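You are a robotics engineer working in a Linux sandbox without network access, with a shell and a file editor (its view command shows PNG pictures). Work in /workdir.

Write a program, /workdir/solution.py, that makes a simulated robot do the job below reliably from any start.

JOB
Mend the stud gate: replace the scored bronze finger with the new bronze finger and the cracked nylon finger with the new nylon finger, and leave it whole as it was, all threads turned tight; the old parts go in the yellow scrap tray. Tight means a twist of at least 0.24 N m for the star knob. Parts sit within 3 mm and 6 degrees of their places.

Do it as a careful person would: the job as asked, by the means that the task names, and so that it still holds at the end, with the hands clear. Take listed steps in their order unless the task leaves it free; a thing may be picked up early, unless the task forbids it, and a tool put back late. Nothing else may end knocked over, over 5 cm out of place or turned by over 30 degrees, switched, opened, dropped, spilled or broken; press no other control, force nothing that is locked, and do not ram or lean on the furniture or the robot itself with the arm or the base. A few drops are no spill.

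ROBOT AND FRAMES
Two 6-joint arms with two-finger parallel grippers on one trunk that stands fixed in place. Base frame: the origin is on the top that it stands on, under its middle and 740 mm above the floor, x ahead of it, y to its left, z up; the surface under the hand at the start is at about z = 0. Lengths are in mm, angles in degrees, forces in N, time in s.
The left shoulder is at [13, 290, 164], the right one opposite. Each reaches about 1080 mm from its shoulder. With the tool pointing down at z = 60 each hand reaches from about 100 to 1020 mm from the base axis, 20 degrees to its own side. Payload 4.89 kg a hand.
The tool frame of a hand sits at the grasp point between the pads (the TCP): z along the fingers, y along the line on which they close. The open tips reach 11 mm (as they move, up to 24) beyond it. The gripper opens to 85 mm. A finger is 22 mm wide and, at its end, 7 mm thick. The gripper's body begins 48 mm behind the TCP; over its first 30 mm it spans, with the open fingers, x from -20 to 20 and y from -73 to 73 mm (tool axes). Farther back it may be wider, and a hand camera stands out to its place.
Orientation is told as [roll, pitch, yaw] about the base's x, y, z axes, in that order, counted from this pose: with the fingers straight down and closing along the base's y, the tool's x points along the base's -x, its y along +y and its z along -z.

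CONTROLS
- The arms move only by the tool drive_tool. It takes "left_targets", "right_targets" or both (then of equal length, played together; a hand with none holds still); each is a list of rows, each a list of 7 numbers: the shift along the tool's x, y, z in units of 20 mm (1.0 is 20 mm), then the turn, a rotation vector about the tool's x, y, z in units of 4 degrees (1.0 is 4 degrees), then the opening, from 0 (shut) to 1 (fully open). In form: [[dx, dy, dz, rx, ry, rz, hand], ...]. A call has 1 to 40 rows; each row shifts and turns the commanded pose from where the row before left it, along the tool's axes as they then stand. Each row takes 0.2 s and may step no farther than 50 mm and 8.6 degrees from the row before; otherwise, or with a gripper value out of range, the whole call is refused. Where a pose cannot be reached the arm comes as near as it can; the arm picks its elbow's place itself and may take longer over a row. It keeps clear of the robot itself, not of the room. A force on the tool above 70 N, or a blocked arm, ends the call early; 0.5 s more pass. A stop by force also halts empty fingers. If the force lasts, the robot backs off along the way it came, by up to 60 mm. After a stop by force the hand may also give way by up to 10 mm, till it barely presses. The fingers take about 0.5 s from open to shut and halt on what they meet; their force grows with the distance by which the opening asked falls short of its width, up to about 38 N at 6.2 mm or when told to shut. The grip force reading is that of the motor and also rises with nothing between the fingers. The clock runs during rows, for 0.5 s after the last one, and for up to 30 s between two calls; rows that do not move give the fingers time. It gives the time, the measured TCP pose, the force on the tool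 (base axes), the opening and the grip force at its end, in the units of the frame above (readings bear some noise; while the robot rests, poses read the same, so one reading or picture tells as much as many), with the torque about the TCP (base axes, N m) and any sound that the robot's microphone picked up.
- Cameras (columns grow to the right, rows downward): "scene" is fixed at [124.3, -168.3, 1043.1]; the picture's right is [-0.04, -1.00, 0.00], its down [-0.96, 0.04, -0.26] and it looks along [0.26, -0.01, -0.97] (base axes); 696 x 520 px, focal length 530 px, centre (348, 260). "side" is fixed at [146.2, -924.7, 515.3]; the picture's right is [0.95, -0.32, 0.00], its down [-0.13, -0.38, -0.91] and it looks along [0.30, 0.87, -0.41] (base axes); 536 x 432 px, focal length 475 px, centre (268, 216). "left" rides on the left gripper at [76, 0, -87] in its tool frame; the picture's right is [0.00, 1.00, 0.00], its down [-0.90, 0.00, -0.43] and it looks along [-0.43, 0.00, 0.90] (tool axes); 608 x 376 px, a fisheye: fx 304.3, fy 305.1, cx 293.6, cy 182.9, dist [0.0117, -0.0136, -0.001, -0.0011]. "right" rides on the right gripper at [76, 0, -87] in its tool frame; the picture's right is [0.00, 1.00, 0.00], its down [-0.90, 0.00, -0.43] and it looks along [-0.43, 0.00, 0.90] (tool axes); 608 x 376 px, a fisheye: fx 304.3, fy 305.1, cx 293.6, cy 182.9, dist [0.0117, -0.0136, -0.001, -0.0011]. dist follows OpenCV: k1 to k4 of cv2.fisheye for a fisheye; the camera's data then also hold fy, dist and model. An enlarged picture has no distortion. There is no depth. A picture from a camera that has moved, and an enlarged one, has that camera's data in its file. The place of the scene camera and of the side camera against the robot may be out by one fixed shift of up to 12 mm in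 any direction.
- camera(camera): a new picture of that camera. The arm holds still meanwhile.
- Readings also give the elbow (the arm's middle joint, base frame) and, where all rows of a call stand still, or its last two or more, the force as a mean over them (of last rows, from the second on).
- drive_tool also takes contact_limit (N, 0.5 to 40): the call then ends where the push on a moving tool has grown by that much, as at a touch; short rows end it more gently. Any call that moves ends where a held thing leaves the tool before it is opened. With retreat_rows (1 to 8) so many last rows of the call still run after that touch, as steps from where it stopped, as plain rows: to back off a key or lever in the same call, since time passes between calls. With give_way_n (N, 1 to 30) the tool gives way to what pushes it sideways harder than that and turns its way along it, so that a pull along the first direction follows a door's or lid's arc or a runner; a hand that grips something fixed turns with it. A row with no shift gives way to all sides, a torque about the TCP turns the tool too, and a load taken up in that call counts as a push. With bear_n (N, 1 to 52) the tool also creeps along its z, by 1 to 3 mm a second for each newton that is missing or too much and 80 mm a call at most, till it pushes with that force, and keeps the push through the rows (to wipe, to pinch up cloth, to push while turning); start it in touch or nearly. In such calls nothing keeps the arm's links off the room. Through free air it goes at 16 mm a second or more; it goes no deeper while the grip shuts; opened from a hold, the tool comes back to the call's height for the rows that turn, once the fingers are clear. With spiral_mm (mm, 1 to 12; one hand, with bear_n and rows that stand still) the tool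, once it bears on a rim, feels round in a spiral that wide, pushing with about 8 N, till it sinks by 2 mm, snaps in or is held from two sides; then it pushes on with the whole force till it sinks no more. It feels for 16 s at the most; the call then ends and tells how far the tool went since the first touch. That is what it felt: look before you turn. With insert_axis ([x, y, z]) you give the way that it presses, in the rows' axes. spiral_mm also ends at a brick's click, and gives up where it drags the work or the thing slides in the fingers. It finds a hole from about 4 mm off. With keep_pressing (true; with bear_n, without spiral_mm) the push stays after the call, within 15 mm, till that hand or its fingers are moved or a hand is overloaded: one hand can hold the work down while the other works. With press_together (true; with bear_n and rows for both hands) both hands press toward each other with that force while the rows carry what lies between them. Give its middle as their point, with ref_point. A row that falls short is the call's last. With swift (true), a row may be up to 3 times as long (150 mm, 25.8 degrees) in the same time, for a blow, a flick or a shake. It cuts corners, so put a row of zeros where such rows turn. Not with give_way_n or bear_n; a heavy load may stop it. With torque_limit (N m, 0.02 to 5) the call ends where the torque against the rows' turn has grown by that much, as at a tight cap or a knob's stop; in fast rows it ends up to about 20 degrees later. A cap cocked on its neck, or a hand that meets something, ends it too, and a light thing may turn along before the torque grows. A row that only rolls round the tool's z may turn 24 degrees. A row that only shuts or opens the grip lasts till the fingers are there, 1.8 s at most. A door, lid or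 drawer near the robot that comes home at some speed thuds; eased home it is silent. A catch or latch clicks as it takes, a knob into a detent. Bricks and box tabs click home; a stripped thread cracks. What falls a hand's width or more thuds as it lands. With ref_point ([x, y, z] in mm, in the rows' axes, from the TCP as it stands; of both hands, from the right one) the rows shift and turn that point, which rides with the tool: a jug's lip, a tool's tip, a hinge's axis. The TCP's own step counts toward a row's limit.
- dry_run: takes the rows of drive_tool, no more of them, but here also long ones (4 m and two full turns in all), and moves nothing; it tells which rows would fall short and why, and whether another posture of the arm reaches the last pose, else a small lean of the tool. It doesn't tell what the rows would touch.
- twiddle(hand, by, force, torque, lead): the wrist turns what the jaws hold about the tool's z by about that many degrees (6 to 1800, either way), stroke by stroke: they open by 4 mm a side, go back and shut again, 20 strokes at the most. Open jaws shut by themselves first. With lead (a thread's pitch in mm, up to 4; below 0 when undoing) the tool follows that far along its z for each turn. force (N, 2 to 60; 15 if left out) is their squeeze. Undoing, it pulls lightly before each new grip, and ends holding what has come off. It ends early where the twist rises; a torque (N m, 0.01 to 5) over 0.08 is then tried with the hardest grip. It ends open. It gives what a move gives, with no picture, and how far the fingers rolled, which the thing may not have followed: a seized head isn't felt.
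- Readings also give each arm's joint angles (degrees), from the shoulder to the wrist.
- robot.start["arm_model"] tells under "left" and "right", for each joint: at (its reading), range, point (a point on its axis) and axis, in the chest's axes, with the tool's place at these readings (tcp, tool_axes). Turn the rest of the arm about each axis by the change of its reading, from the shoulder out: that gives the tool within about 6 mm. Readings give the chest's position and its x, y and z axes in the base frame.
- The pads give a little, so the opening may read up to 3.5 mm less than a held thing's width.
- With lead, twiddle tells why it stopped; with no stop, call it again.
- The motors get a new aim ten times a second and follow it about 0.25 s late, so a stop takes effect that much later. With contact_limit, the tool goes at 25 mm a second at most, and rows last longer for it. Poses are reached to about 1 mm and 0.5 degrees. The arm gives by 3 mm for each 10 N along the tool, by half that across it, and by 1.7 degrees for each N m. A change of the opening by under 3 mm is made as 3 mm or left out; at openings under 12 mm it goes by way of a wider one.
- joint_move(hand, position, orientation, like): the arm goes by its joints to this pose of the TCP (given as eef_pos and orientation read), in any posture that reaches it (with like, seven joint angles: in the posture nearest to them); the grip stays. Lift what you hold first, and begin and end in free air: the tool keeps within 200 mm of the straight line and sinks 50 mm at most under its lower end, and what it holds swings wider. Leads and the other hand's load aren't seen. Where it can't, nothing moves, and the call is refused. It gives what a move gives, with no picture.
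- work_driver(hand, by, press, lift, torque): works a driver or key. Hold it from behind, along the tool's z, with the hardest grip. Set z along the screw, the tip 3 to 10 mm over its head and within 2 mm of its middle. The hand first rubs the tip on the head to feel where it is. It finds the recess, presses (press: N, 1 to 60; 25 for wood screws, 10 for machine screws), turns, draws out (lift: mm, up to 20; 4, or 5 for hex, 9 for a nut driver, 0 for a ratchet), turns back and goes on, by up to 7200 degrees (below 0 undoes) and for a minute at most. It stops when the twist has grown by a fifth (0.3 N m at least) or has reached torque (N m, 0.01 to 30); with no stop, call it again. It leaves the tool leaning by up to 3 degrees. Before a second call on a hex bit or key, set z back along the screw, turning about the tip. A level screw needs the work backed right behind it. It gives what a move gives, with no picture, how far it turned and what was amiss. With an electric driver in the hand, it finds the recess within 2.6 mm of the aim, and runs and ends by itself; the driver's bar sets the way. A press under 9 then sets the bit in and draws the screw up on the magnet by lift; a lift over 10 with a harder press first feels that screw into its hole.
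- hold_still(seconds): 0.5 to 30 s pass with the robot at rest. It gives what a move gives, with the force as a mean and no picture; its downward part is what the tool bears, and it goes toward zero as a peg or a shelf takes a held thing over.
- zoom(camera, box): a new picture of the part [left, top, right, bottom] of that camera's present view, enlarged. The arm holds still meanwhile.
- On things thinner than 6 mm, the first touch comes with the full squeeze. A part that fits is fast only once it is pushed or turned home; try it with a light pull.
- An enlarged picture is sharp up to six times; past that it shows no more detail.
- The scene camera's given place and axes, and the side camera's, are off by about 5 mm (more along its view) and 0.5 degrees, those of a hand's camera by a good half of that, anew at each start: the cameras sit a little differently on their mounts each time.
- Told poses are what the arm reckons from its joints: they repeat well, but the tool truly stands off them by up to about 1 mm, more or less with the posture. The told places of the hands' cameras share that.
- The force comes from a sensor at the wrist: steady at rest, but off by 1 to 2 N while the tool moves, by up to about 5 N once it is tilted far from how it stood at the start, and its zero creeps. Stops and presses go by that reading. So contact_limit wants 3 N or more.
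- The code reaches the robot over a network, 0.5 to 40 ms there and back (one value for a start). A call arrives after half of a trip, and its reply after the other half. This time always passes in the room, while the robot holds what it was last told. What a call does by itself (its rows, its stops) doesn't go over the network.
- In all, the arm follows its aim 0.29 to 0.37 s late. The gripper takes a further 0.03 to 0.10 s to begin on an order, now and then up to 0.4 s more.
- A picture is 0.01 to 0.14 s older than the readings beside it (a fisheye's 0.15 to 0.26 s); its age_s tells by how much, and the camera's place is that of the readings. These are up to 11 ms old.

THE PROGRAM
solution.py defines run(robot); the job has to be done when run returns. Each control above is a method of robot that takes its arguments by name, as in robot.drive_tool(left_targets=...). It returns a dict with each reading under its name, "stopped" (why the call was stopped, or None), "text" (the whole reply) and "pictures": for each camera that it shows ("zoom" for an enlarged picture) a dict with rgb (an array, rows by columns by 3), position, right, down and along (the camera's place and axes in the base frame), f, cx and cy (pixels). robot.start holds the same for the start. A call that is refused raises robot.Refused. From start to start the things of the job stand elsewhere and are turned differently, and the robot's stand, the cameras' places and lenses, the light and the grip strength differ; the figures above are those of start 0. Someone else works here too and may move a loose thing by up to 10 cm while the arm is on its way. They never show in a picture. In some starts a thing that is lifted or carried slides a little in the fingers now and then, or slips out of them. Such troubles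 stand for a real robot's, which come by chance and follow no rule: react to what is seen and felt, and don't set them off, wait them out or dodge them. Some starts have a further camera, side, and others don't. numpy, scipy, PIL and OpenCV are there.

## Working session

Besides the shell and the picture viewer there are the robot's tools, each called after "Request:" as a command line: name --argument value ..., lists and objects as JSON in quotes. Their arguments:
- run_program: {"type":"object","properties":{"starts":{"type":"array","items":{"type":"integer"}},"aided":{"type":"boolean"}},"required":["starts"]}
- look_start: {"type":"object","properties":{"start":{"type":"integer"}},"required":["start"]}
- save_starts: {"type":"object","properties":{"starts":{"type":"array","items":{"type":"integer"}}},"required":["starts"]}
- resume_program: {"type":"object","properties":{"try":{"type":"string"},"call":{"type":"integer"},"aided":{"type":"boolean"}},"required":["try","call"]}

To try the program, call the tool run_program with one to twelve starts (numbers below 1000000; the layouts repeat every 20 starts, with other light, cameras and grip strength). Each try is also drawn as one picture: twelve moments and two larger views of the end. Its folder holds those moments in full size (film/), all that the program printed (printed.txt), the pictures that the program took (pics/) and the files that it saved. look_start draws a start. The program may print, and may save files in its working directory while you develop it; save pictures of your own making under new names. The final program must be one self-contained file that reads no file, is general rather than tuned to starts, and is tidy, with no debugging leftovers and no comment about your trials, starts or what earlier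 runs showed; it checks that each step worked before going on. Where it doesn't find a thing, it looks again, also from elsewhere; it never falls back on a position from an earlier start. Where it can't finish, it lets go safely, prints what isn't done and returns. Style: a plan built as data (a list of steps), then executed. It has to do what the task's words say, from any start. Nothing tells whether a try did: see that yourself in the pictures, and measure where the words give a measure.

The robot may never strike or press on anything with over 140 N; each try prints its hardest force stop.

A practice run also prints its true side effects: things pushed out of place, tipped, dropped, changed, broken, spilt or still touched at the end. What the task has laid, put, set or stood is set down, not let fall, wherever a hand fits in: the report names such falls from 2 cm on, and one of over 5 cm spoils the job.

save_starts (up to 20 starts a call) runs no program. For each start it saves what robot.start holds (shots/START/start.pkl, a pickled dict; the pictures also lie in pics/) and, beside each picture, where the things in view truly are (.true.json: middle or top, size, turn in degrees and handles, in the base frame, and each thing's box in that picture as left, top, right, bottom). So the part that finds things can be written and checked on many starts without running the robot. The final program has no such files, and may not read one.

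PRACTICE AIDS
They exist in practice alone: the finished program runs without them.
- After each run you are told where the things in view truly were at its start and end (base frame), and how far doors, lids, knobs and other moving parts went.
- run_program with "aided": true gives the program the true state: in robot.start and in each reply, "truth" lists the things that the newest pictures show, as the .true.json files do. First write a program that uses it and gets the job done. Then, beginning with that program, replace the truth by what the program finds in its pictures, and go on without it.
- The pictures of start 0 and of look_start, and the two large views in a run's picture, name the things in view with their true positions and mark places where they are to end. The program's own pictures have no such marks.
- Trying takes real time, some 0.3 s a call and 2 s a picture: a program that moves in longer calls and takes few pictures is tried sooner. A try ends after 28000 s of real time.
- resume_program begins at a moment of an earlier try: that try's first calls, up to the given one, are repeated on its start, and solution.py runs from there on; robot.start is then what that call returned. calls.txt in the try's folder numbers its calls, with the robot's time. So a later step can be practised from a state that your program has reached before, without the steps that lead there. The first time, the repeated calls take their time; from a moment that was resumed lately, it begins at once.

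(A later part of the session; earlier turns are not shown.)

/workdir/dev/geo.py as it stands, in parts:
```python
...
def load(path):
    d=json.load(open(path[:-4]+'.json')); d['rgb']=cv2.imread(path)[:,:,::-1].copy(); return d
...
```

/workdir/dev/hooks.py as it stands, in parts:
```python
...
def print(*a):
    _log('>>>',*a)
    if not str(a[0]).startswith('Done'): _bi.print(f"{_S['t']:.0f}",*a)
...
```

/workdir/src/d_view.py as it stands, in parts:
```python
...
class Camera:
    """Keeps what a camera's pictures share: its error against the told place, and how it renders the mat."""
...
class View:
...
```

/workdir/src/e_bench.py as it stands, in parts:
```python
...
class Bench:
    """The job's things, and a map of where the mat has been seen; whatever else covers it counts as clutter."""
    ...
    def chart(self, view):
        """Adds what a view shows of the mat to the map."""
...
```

```bash
cd /workdir; cut -c1-200 runs/015_start20/log.txt
```

```text
   5.6 #4  locate stud gate
  21.0 #11    search stud gate at [352.9 -94.0 0.0] q=0.72 [329.7 -78.8 0.0] yaw 0.5 up [-0.0 0.0 57.3] 1.9s
  24.9 #13    refine stud gate x1 q=0.92 col=0.76 [330.2 -78.9 -0.0] yaw 0.5 up [-0.0 0.0 57.3] 0.1s
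  41.5 #21  locate scrap tray
  53.4 #27    search scrap tray at [366.8 -300.4 0.0] q=0.97 [345.2 -283.7 -0.0] yaw -179.9 up [0.0 -0.0 57.3] 1.1s
  58.5 #30    refine scrap tray x1 q=0.86 col=0.96 [345.2 -283.8 -0.0] yaw -179.9 up [0.0 -0.0 57.3] 0.0s
  58.5 #30  locate new bronze finger
  69.8 #36    search new bronze finger at [308.1 29.4 0.0] q=0.92 [285.7 43.5 10.0] yaw -13.2 up [0.0 -0.0 -57.3] TRUE d[-0.3 1.5 -0.0] yaw -13 tilt 0 2.7s
  74.1 #38    refine new bronze finger x1 q=0.82 col=0.93 [285.4 43.2 10.0] yaw -13.6 up [0.0 0.0 -57.3] TRUE d[-0.6 1.2 -0.0] yaw -13 tilt 0 0.0s
  74.1 #38  locate new nylon finger
  86.4 #44    search new nylon finger at [442.3 111.5 0.0] q=0.76 [420.6 130.2 10.0] yaw -122.6 up [0.0 -0.0 57.3] TRUE d[-0.4 1.2 0.0] yaw 237 tilt 0 2.6s
  90.5 #46    refine new nylon finger x1 q=0.94 col=0.95 [420.7 130.1 10.0] yaw -122.6 up [0.0 -0.0 57.3] TRUE d[-0.3 1.1 0.0] yaw 237 tilt 0 0.0s
  90.5 #46  gate [329.9 -78.7 -0.0] yaw 0.0 up [-0.0 0.0 57.3] mount [0.4 0.8 -2.3 -0.1 -0.5 0.3] bronze slot 26.0
  90.5 #46  >>> Done: find the gate, the tray and the new fingers
  90.5 #46  locate star knob
  97.4 #50    refine star knob x2 q=0.79 col=0.96 [330.1 -79.0 71.7] yaw -0.5 up [3.6 -2.4 57.1] TRUE d[0.1 1.0 -0.3] yaw 0 tilt 0 0.1s
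  97.4 #50  route grip [-0.0 0.0 14.0] way [0.0 -0.0 -1.0] w35.5 lean 0/0 -> [170.0 -80.0 13.0] yaw 0 up [0.0 0.0 1.0] 0.5s
  97.4 #50  pick star knob
 103.5 #53    refine star knob x1 q=0.76 col=0.77 [329.9 -78.2 71.7] yaw 0.3 up [-0.0 0.0 57.3] TRUE d[-0.1 1.8 -0.3] yaw 0 tilt 0 0.1s
 170.8 #54    twiddle {'hand': 'left', 'by': -1080, 'force': 20, 'torque': 1.0, 'lead': -1.25} ->  [330.1, -79.5, 90.4] op 52.1 F [-1.5, -0.1, 1.1] T [0.02, -0.2, -0.01]
 234.3 #55    twiddle {'hand': 'left', 'by': -1080, 'force': 20, 'torque': 1.0, 'lead': -1.25} ->  [330.6, -79.7, 93.8] op 52.1 F [-0.7, -0.4, 1.2] T [0.06, -0.13, 0.0]
 281.1 #56    twiddle {'hand': 'left', 'by': -1080, 'force': 20, 'torque': 1.0, 'lead': -1.25} -> it has come off its thread and is still held [330.6, -79.3, 101.0] op 36.0 F [-0.3, 0.2, -0.3] T [-0.0
 281.1 #56  route grip [-0.2 0.7 15.8] way [0.0 -0.0 -1.0] w35.5 lean 1/0 -> [170.0 -80.0 13.0] yaw 150 up [0.0 0.0 1.0] 0.1s
 281.1 #56  put star knob
 285.1 #59    refine star knob x1 q=0.84 col=0.78 [170.0 -81.2 29.4] yaw -173.7 up [0.7 0.6 57.3] TRUE d[0.0 0.8 0.4] yaw -28 tilt 0 0.1s
 285.1 #59    hold change [0.6 0.3 0.8] axis tilt [-0.2 0.8 0.0] rot [-0.4 0.7 -36.1]
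 288.5 #61    drive_tool {'contact_limit': 7} -> stopped in row 2 (left hand): the force on the tool changed by as much [170.1, -80.1, 30.3] op 36.0 F [-1.3, -0.6, 0.8] T [0.09, -0.14, 0.02]
 288.5 #61    let go at [170.1 -80.1 30.3] F [-1.3 -0.6 0.8] op 36.0
 290.9 #63  locate star knob
 292.6 #65    refine star knob x1 q=0.77 col=0.93 [170.2 -79.5 13.0] yaw 151.1 up [0.0 -0.0 57.3] TRUE d[0.2 0.5 0.0] yaw -65 tilt 0 0.1s
 292.6 #65  >>> Done: unscrew the star knob and set it aside
 292.6 #65  locate gate cover
 299.1 #69    refine gate cover x2 q=0.86 col=0.97 [330.4 -78.3 47.3] yaw 0.1 up [-0.2 -0.1 57.3] TRUE d[0.4 1.7 -0.7] yaw 0 tilt 0 0.0s
 299.1 #69  route grip [0.0 0.0 14.5] way [0.0 -0.0 -1.0] w52 lean 0/0 -> [290.0 175.0 10.2] yaw 0 up [0.0 0.0 1.0] 0.2s
 299.1 #69  pick gate cover
 305.4 #72    refine gate cover x1 q=0.97 col=0.96 [330.0 -79.3 48.2] yaw -0.0 up [-0.0 0.0 57.3] TRUE d[0.0 0.7 0.2] yaw 0 tilt 0 0.0s
 306.9 #73  route grip [0.0 -0.4 15.0] way [0.0 -0.0 -1.0] w52 lean 0/0 -> [290.0 175.0 10.2] yaw 0 up [0.0 0.0 1.0] 0.0s
 306.9 #73  put gate cover
 313.0 #76    refine gate cover x1 q=0.89 col=0.95 [290.3 174.3 27.1] yaw -0.0 up [0.1 0.5 57.3] TRUE d[-0.7 0.3 0.1] yaw 0 tilt 1 0.0s
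 313.0 #76    hold change [-0.6 -0.3 -0.2] axis tilt [0.1 0.3 -0.0] rot [0.1 0.3 0.1]
 315.6 #78    drive_tool {'contact_limit': 7} -> stopped in row 2 (left hand): the force on the tool changed by as much [290.4, 175.3, 25.5] op 51.5 F [-1.6, -0.5, -1.1] T [0.08, -0.2, 0.01]
 315.6 #78    let go at [290.4 175.3 25.5] F [-1.6 -0.5 -1.1] op 51.5
 318.0 #80  locate gate cover
 319.9 #82    refine gate cover x1 q=0.87 col=0.97 [289.9 174.9 10.2] yaw -0.3 up [-0.0 0.0 57.3] TRUE d[-1.1 0.9 0.2] yaw 0 tilt 0 0.0s
 319.9 #82  >>> Done: lift off the cover and set it aside
 319.9 #82  locate scored bronze finger
 326.4 #86    refine scored bronze finger x2 q=0.96 col=0.94 [320.4 -53.2 40.2] yaw -0.0 up [0.4 -2.2 57.3] TRUE d[0.4 0.8 0.2] yaw 0 tilt 0 0.0s
 326.4 #86  route grip [-10.0 -0.0 23.9] way [0.0 0.0 -1.0] w16 lean 0/0 -> [345.2 -253.8 14.0] yaw 0 up [-0.0 0.0 1.0] 0.3s
 326.4 #86  pick scored bronze finger
 336.1 #89    refine scored bronze finger x1 q=0.97 col=0.94 [321.0 -52.8 40.0] yaw -0.0 up [-0.0 0.0 57.3] TRUE d[1.0 1.2 -0.0] yaw 0 tilt 0 0.0s
 337.6 #90  route grip [-10.5 0.0 24.3] way [0.0 0.0 -1.0] w16 lean 0/0 -> [345.2 -253.8 14.0] yaw 0 up [-0.0 0.0 1.0] 0.1s
 337.6 #90  put scored bronze finger scrap tray
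 343.9 #93    refine scored bronze finger x1 q=0.94 col=0.91 [345.2 -253.1 31.7] yaw -0.1 up [0.1 0.4 57.3] TRUE d[1.2 0.9 -0.3] yaw 0 tilt 0 0.0s
 343.9 #93    hold change [-0.5 0.7 -0.0] axis tilt [-0.4 0.1 0.0] rot [-0.4 0.1 0.0]
 343.9 #93    refine scrap tray x1 q=0.78 col=0.95 [345.7 -283.9 0.0] yaw 180.0 up [0.0 -0.0 57.3] 0.0s
 343.9 #93    bearer [345.7 -283.9 0.0] yaw 180.0 up [0.0 -0.0 57.3]
 346.5 #95    drive_tool {'contact_limit': 7} -> stopped in row 2 (left hand): the force on the tool changed by as much [335.0, -254.3, 38.2] op 15.8 F [-1.8, -0.9, -2.1] T [0.12, -0.21, 0.02]
 346.5 #95    let go at [335.0 -254.3 38.2] F [-1.8 -0.9 -2.1] op 15.8
 348.9 #97  locate scored bronze finger
 354.3 #101    refine scored bronze finger x2 q=0.99 col=0.83 [345.7 -254.0 13.8] yaw -0.2 up [-0.7 0.4 57.3] TRUE d[0.7 1.0 -0.2] yaw 0 tilt 0 0.0s
 354.3 #101  >>> Done: put the scored bronze finger in the scrap tray
 354.3 #101  locate new bronze finger
 358.4 #103    refine new bronze finger x1 q=0.99 col=0.94 [285.4 43.5 10.0] yaw -13.2 up [0.0 0.0 -57.3] TRUE d[-0.6 1.5 -0.0] yaw -13 tilt 0 0.0s
 358.4 #103  route grip [-6.9 0.0 -16.9] way [0.7 0.0 0.7] w16 lean 45/45 -> [650.0 190.0 52.5] yaw 60 up [-1.0 0.0 0.0] 2.9s
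 358.4 #103  pick new bronze finger
 373.3 #106    refine new bronze finger x1 q=0.97 col=0.70 [285.1 43.3 10.0] yaw -13.1 up [-0.0 0.0 -57.3] TRUE d[-0.9 1.3 -0.0] yaw -13 tilt 0 0.0s
 374.8 #107  route grip [-6.5 0.0 -16.9] way [0.7 0.0 0.7] w16 lean 45/45 -> [650.0 190.0 52.5] yaw 60 up [-1.0 0.0 0.0] 2.3s
 374.8 #107  put new bronze finger
 387.9 #111    refine new bronze finger x1 q=0.98 col=0.90 [650.4 190.2 69.7] yaw -175.0 up [-57.3 0.1 -0.1] TRUE d[-0.6 1.2 0.7] yaw 240 tilt 90 0.0s
 387.9 #111    hold change [-0.6 0.8 0.5] axis tilt [-0.2 0.1 -0.2] rot [-0.3 0.1 -0.1]
 390.5 #113    drive_tool {'contact_limit': 7} -> stopped in row 2 (left hand): the force on the tool changed by as much [642.2, 174.0, 59.6] op 15.8 F [-0.7, -0.7, -1.9] T [0.07, 0.0, -0.02]
 390.5 #113    let go at [642.2 174.0 59.6] F [-0.7 -0.7 -1.9] op 15.8
 393.3 #115  locate new bronze finger
 395.6 #117    refine new bronze finger x1 q=0.92 col=0.97 [649.9 189.6 52.5] yaw 81.3 up [-57.3 0.0 0.0] TRUE d[-1.1 1.6 -0.5] yaw 240 tilt 90 0.0s
 395.6 #117  route grip [-39.6 -0.0 16.7] way [0.5 0.0 -0.9] w16 lean 60/30 -> [320.4 -52.7 40.0] yaw 0 up [-0.0 0.0 1.0] 0.1s
 395.6 #117  pick new bronze finger
 397.7 #118    drive_tool {} -> stopped in row 8 (left hand): the arm was blocked (hand on something o [670.0, 223.2, 147.9] op 30.0 F [0.3, -1.7, -0.1] T [0.17, -0.02, -0.07]
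 397.7 #118  >>> Trying again: the hand did not get to its place.
 397.7 #118  locate new bronze finger
 400.0 #120    refine new bronze finger x1 q=0.91 col=0.97 [650.2 189.4 52.5] yaw 80.7 up [-57.3 0.0 0.0] TRUE d[-0.8 1.4 -0.5] yaw 240 tilt 90 0.0s
 400.0 #120  route grip [-39.6 -0.0 16.7] way [0.5 0.0 -0.9] w16 lean 60/30 -> [320.4 -52.7 40.0] yaw 0 up [-0.0 0.0 1.0] 0.1s
 400.0 #120  pick new bronze finger
 402.1 #121    drive_tool {} -> stopped in row 8 (left hand): the arm was blocked (hand on something o [671.6, 226.3, 147.5] op 30.4 F [0.5, -1.2, 0.6] T [0.17, -0.06, -0.09]
 402.1 #121  >>> Trying again: the hand did not get to its place.
 402.1 #121  locate new bronze finger
 404.4 #123    refine new bronze finger x1 q=0.92 col=0.97 [650.2 189.4 52.5] yaw 82.4 up [-57.3 0.0 0.0] TRUE d[-0.8 1.4 -0.5] yaw 240 tilt 90 0.0s
 404.4 #123  route grip [-39.6 -0.0 16.7] way [0.5 0.0 -0.9] w16 lean 60/30 -> [320.4 -52.7 40.0] yaw 0 up [-0.0 0.0 1.0] 0.1s
 404.4 #123  pick new bronze finger
 406.5 #124    drive_tool {} -> stopped in row 8 (left hand): the arm was blocked (hand on something o [671.0, 226.3, 145.8] op 30.4 F [-0.2, -1.4, -0.4] T [0.12, -0.06, -0.04]
 406.5 #124  >>> Trying again: the hand did not get to its place.
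 406.5 #124  locate new bronze finger
 408.8 #126    refine new bronze finger x1 q=0.92 col=0.97 [650.2 189.6 52.5] yaw 88.1 up [-57.3 0.0 0.0] TRUE d[-0.8 1.6 -0.5] yaw 240 tilt 90 0.0s
 408.8 #126  route grip [-39.6 -0.0 16.7] way [0.5 0.0 -0.9] w16 lean 60/30 -> [320.4 -52.7 40.0] yaw 0 up [-0.0 0.0 1.0] 0.1s
 408.8 #126  pick new bronze finger
 410.9 #127    drive_tool {} -> stopped in row 8 (left hand): the arm was blocked (hand on something o [672.3, 225.5, 148.2] op 30.0 F [0.2, -0.9, 0.7] T [0.16, -0.07, -0.06]
 410.9 #127  >>> Trying again: the hand did not get to its place.
 410.9 #127  locate new bronze finger
 413.2 #129    refine new bronze finger x1 q=0.92 col=0.97 [650.1 189.5 52.5] yaw 92.4 up [-57.3 0.0 0.0] TRUE d[-0.9 1.5 -0.5] yaw 240 tilt 90 0.0s
 413.2 #129  route grip [-39.6 -0.0 16.7] way [0.5 0.0 -0.9] w16 lean 60/30 -> [320.4 -52.7 40.0] yaw 0 up [-0.0 0.0 1.0] 0.1s
 413.2 #129  pick new bronze finger
 416.2 #130    drive_tool {} -> stopped in row 8 (left hand): the arm was blocked (hand on something o [658.2, 227.0, 145.2] op 30.4 F [0.1, -1.5, 0.2] T [0.19, -0.07, -0.07]
 416.2 #130  >>> Trying again: the hand did not get to its place.
 416.2 #130  locate new bronze finger
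 418.4 #132    refine new bronze finger x1 q=0.92 col=0.97 [650.4 189.6 52.5] yaw 92.5 up [-57.3 0.0 0.0] TRUE d[-0.6 1.6 -0.5] yaw 240 tilt 90 0.0s
 418.4 #132  route grip [-39.6 -0.0 16.7] way [0.5 0.0 -0.9] w16 lean 60/30 -> [320.4 -52.7 40.0] yaw 0 up [-0.0 0.0 1.0] 0.1s
 418.4 #132  pick new bronze finger
 420.6 #133    drive_tool {} -> stopped in row 8 (left hand): the arm was blocked (hand on something o [671.0, 223.6, 149.8] op 30.0 F [-0.2, -1.6, 0.2] T [0.17, -0.09, -0.04]
 420.6 #133  >>> Trying again: the hand did not get to its place.
 420.6 #133  locate new bronze finger
 422.9 #135    refine new bronze finger x1 q=0.92 col=0.97 [650.3 189.8 52.5] yaw 93.0 up [-57.3 0.0 0.0] TRUE d[-0.7 1.8 -0.5] yaw 240 tilt 90 0.0s
 422.9 #135  route grip [-39.6 -0.0 16.7] way [0.5 0.0 -0.9] w16 lean 60/30 -> [320.4 -52.7 40.0] yaw 0 up [-0.0 0.0 1.0] 0.1s
 422.9 #135  pick new bronze finger
 425.1 #136    drive_tool {} -> stopped in row 8 (left hand): the arm was blocked (hand on something o [671.5, 226.9, 146.4] op 30.0 F [0.2, -1.5, 0.6] T [0.21, -0.08, -0.08]
 425.1 #136  >>> Trying again: the hand did not get to its place.
 425.1 #136  locate new bronze finger
 427.3 #138    refine new bronze finger x1 q=0.92 col=0.97 [650.3 189.8 52.5] yaw 92.0 up [-57.3 0.0 0.0] TRUE d[-0.7 1.8 -0.5] yaw 240 tilt 90 0.0s
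 427.3 #138  route grip [-39.6 -0.0 16.7] way [0.5 0.0 -0.9] w16 lean 60/30 -> [320.4 -52.7 40.0] yaw 0 up [-0.0 0.0 1.0] 0.1s
 427.3 #138  pick new bronze finger
 430.3 #139    drive_tool {} -> stopped in row 8 (left hand): the arm was blocked (hand on something o [659.0, 226.9, 145.4] op 30.0 F [0.3, -1.4, 0.0] T [0.17, -0.04, -0.07]
 430.3 #139  >>> Trying again: the hand did not get to its place.
 430.3 #139  >>> Stopped: the new bronze finger could not be brought to its place. Not done: fit the new bronze finger; put the cracked nylon finger in the scrap tray; fit the new nylon finger; put th
 430.3 #139  cpu 28.039826765
```

View /workdir/runs/015_start20/film.png

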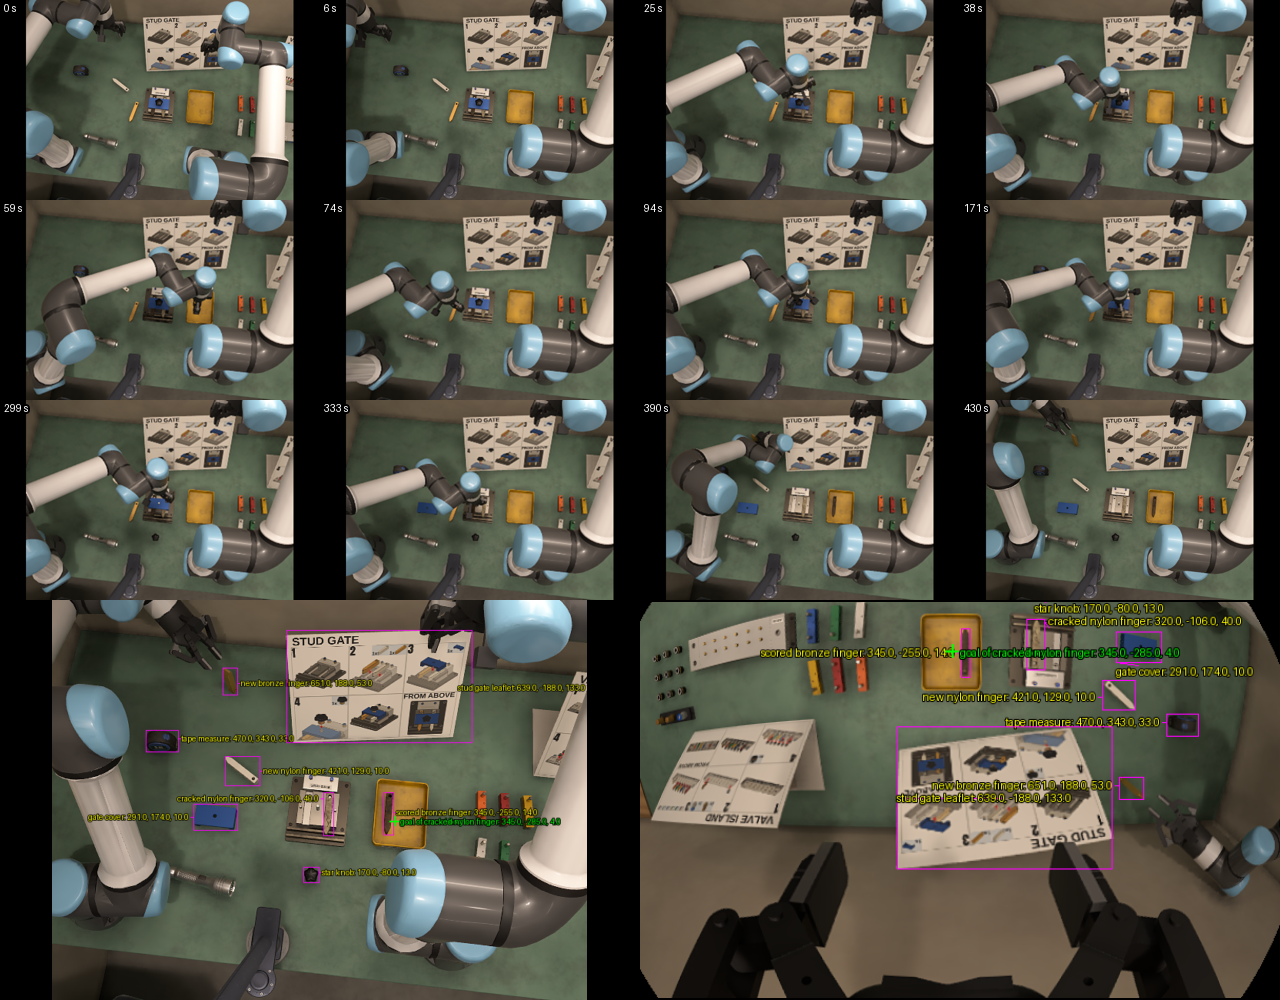

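```bash
cd /workdir && ls runs/015_start20/pics | grep png | tr '\n' ' '; python3 -c "
import cv2,numpy as np
ims=[cv2.imread(f'runs/015_start20/pics/{n}_zoom.png') for n in ('106','111','117')]
cv2.imwrite('/tmp/m.jpg',np.hstack(ims))"
```

```text
000_left.png 000_right.png 000_scene.png 000_side.png 002_scene.png 004_scene.png 007_zoom.png 011_zoom.png 013_zoom.png 016_zoom.png 019_zoom.png 021_zoom.png 024_zoom.png 026_zoom.png 029_zoom.png 031_zoom.png 034_zoom.png 038_zoom.png 040_zoom.png 043_zoom.png 045_zoom.png 048_zoom.png 051_zoom.png 053_zoom.png 056_zoom.png 058_zoom.png 061_zoom.png 063_zoom.png 067_zoom.png 076_zoom.png 082_zoom.png 084_zoom.png 087_zoom.png 090_zoom.png 094_zoom.png 101_zoom.png 103_zoom.png 105_zoom.png 109_zoom.png 113_zoom.png 120_zoom.png 122_zoom.png 124_zoom.png 128_zoom.png 133_zoom.png 140_zoom.png 143_zoom.png 146_zoom.png 149_zoom.png 153_zoom.png 156_zoom.png 159_zoom.png 162_zoom.png [ WARN:0@0.009] global loadsave.cpp:275 findDecoder imread_('runs/015_start20/pics/106_zoom.png'): can't open/read file: check file path/integrity
[ WARN:0@0.009] global loadsave.cpp:275 findDecoder imread_('runs/015_start20/pics/111_zoom.png'): can't open/read file: check file path/integrity
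[ WARN:0@0.009] global loadsave.cpp:275 findDecoder imread_('runs/015_start20/pics/117_zoom.png'): can't open/read file: check file path/integrity
Traceback (most recent call last):
  File "<string>", line 4, in <module>
    cv2.imwrite('/tmp/m.jpg',np.hstack(ims))
    ~~~~~~~~~~~^^^^^^^^^^^^^^^^^^^^^^^^^^^^^
cv2.error: OpenCV(4.12.0) :-1: error: (-5:Bad argument) in function 'imwrite'
> Overload resolution failed:
>  - img data type = object is not supported
>  - Expected Ptr<cv::UMat> for argument 'img'
```

View /tmp/m.jpg

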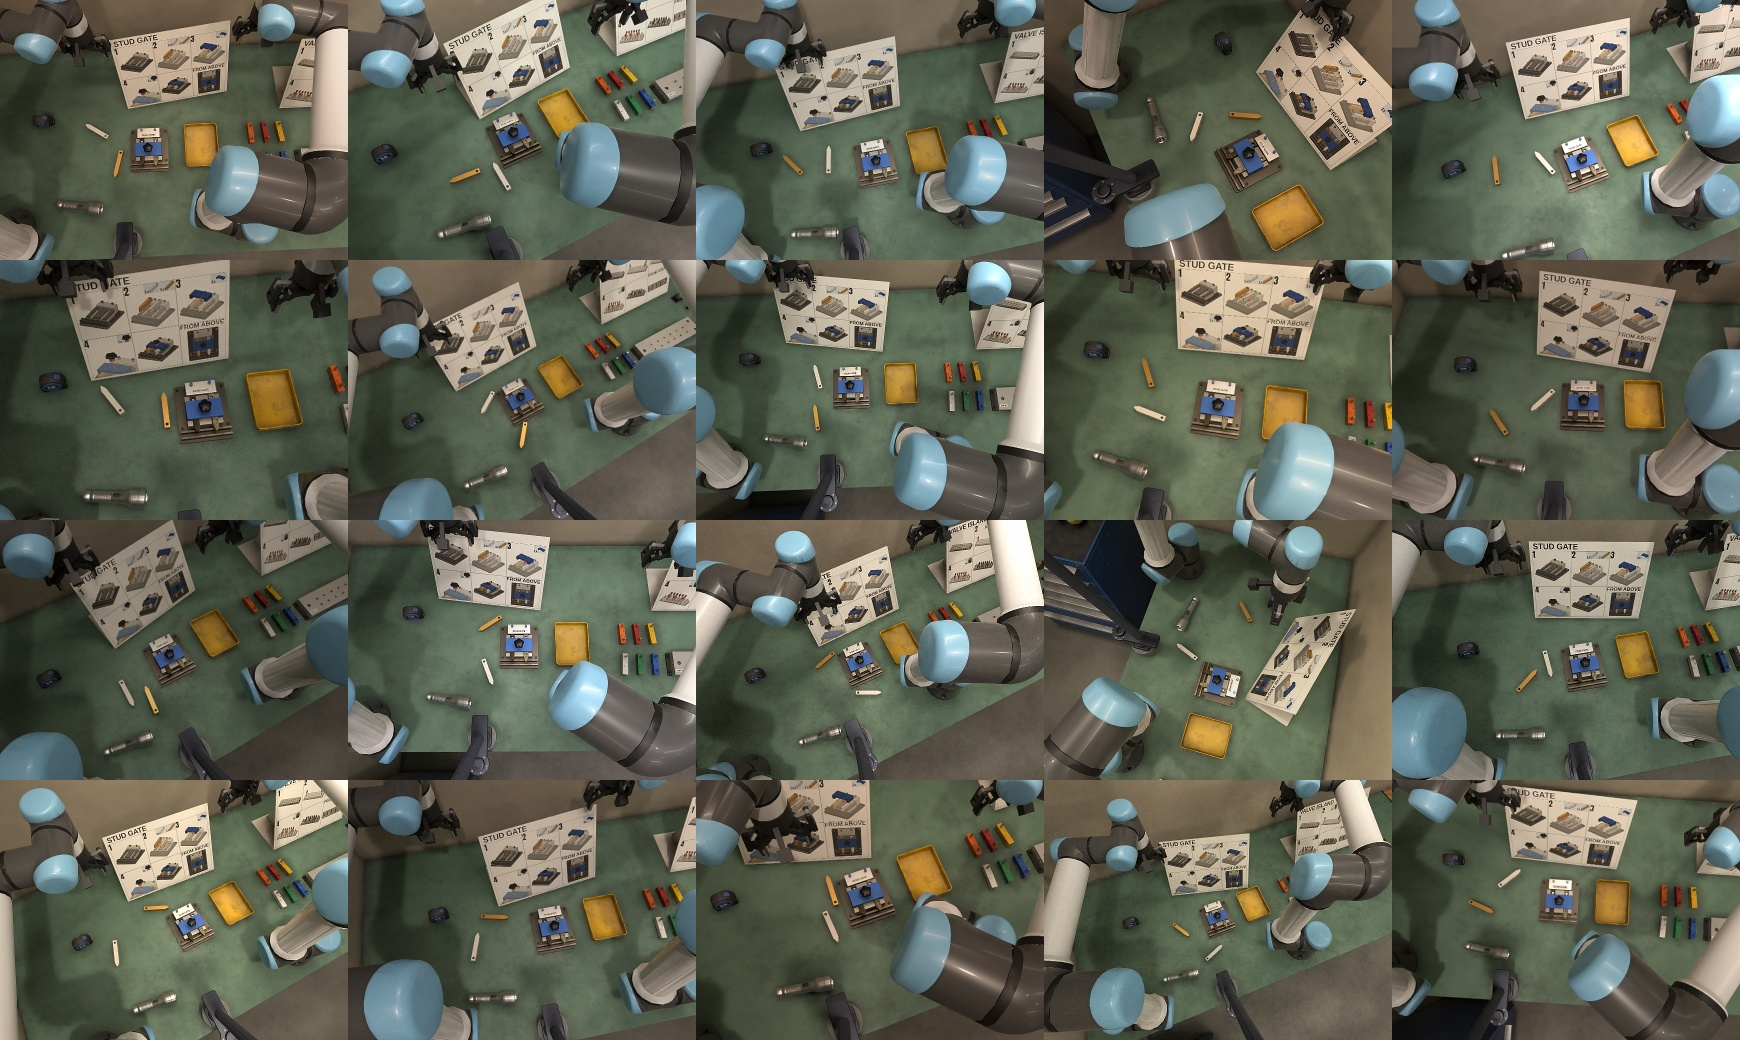

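```bash
cd /workdir && cat dev/base.py | head -40; cat > /tmp/a.py <<'EOF'
exec(open('dev/base.py').read())
import pickle
ims=[]
for s in range(20,32):
    d=pickle.load(open(f'runs/010_start{s}/data.pkl','rb'))
    cam=Camera(None,'scene'); v=View(d['scene'],cam); b=Bench([]); b.chart(v)
    ok=b.room>10; c=b.cells[ok]
    print(s,c.min(0),c.max(0),np.percentile(c[:,0],99))
    ims.append(cv2.resize((b.room>0).astype(np.uint8)[::-1,::-1]*255,None,fx=1,fy=1))
cv2.imwrite('/tmp/m.png',np.vstack([np.hstack([np.pad(x,2,constant_values=128) for x in ims[i:i+4]]) for i in range(0,12,4)]))
ims=[cv2.imread(f'runs/015_start20/pics/{n}_zoom.png') for n in ('124','128','133')]
cv2.imwrite('/tmp/m.jpg',np.hstack(ims))
EOF
python3 /tmp/a.py
```

```text
import pickle,sys,json,glob,time,types
sys.path.insert(0,'/workdir/dev'); from mont import mont
for f in sorted(glob.glob('/workdir/src/*.py')): exec(compile(open(f).read(),f,'exec'))
np.set_printoptions(precision=2,suppress=True,linewidth=200)
def loadpic(path):
    d=json.load(open(path[:-4]+'.json')); d['rgb']=cv2.imread(path)[:,:,::-1].copy(); return d
def draw(view,movers,things,scale=1,gamma=.7):
    im=(255*(view.rgb[:,:,::-1]/255)**gamma).astype(np.uint8); im=cv2.resize(im,None,fx=scale,fy=scale,interpolation=cv2.INTER_CUBIC)
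    for m in movers:
        for u in view.project(view.edges(m,things)[0]): cv2.circle(im,(int((u[0]*scale-.5)*4),int((u[1]*scale-.5)*4)),3,(0,0,255),-1,cv2.LINE_AA,2)
    return im
def truth(tr,name): return [t for t in tr if t['name']==name][0]
NS=types.SimpleNamespace
20 [ -25. -750.    0.] [805. 615.   0.] 795.0
21 [ -45. -800.    0.] [785. 325.   0.] 775.0
22 [-100. -560.    0.] [740. 440.   0.] 725.0
23 [ -65. -725.    0.] [770. 630.   0.] 760.0
24 [  -5. -715.    0.] [795. 580.   0.] 785.0
25 [ -50. -800.    0.] [770. 610.   0.] 765.0
26 [ -40. -800.    0.] [785. 625.   0.] 775.0
27 [ -30. -800.    0.] [800. 585.   0.] 795.0
28 [ -60. -770.    0.] [775. 580.   0.] 770.0
29 [ -45. -765.    0.] [785. 600.   0.] 775.0
30 [ -45. -800.    0.] [790. 595.   0.] 780.0
31 [ -50. -800.    0.] [785. 600.   0.] 775.0
```

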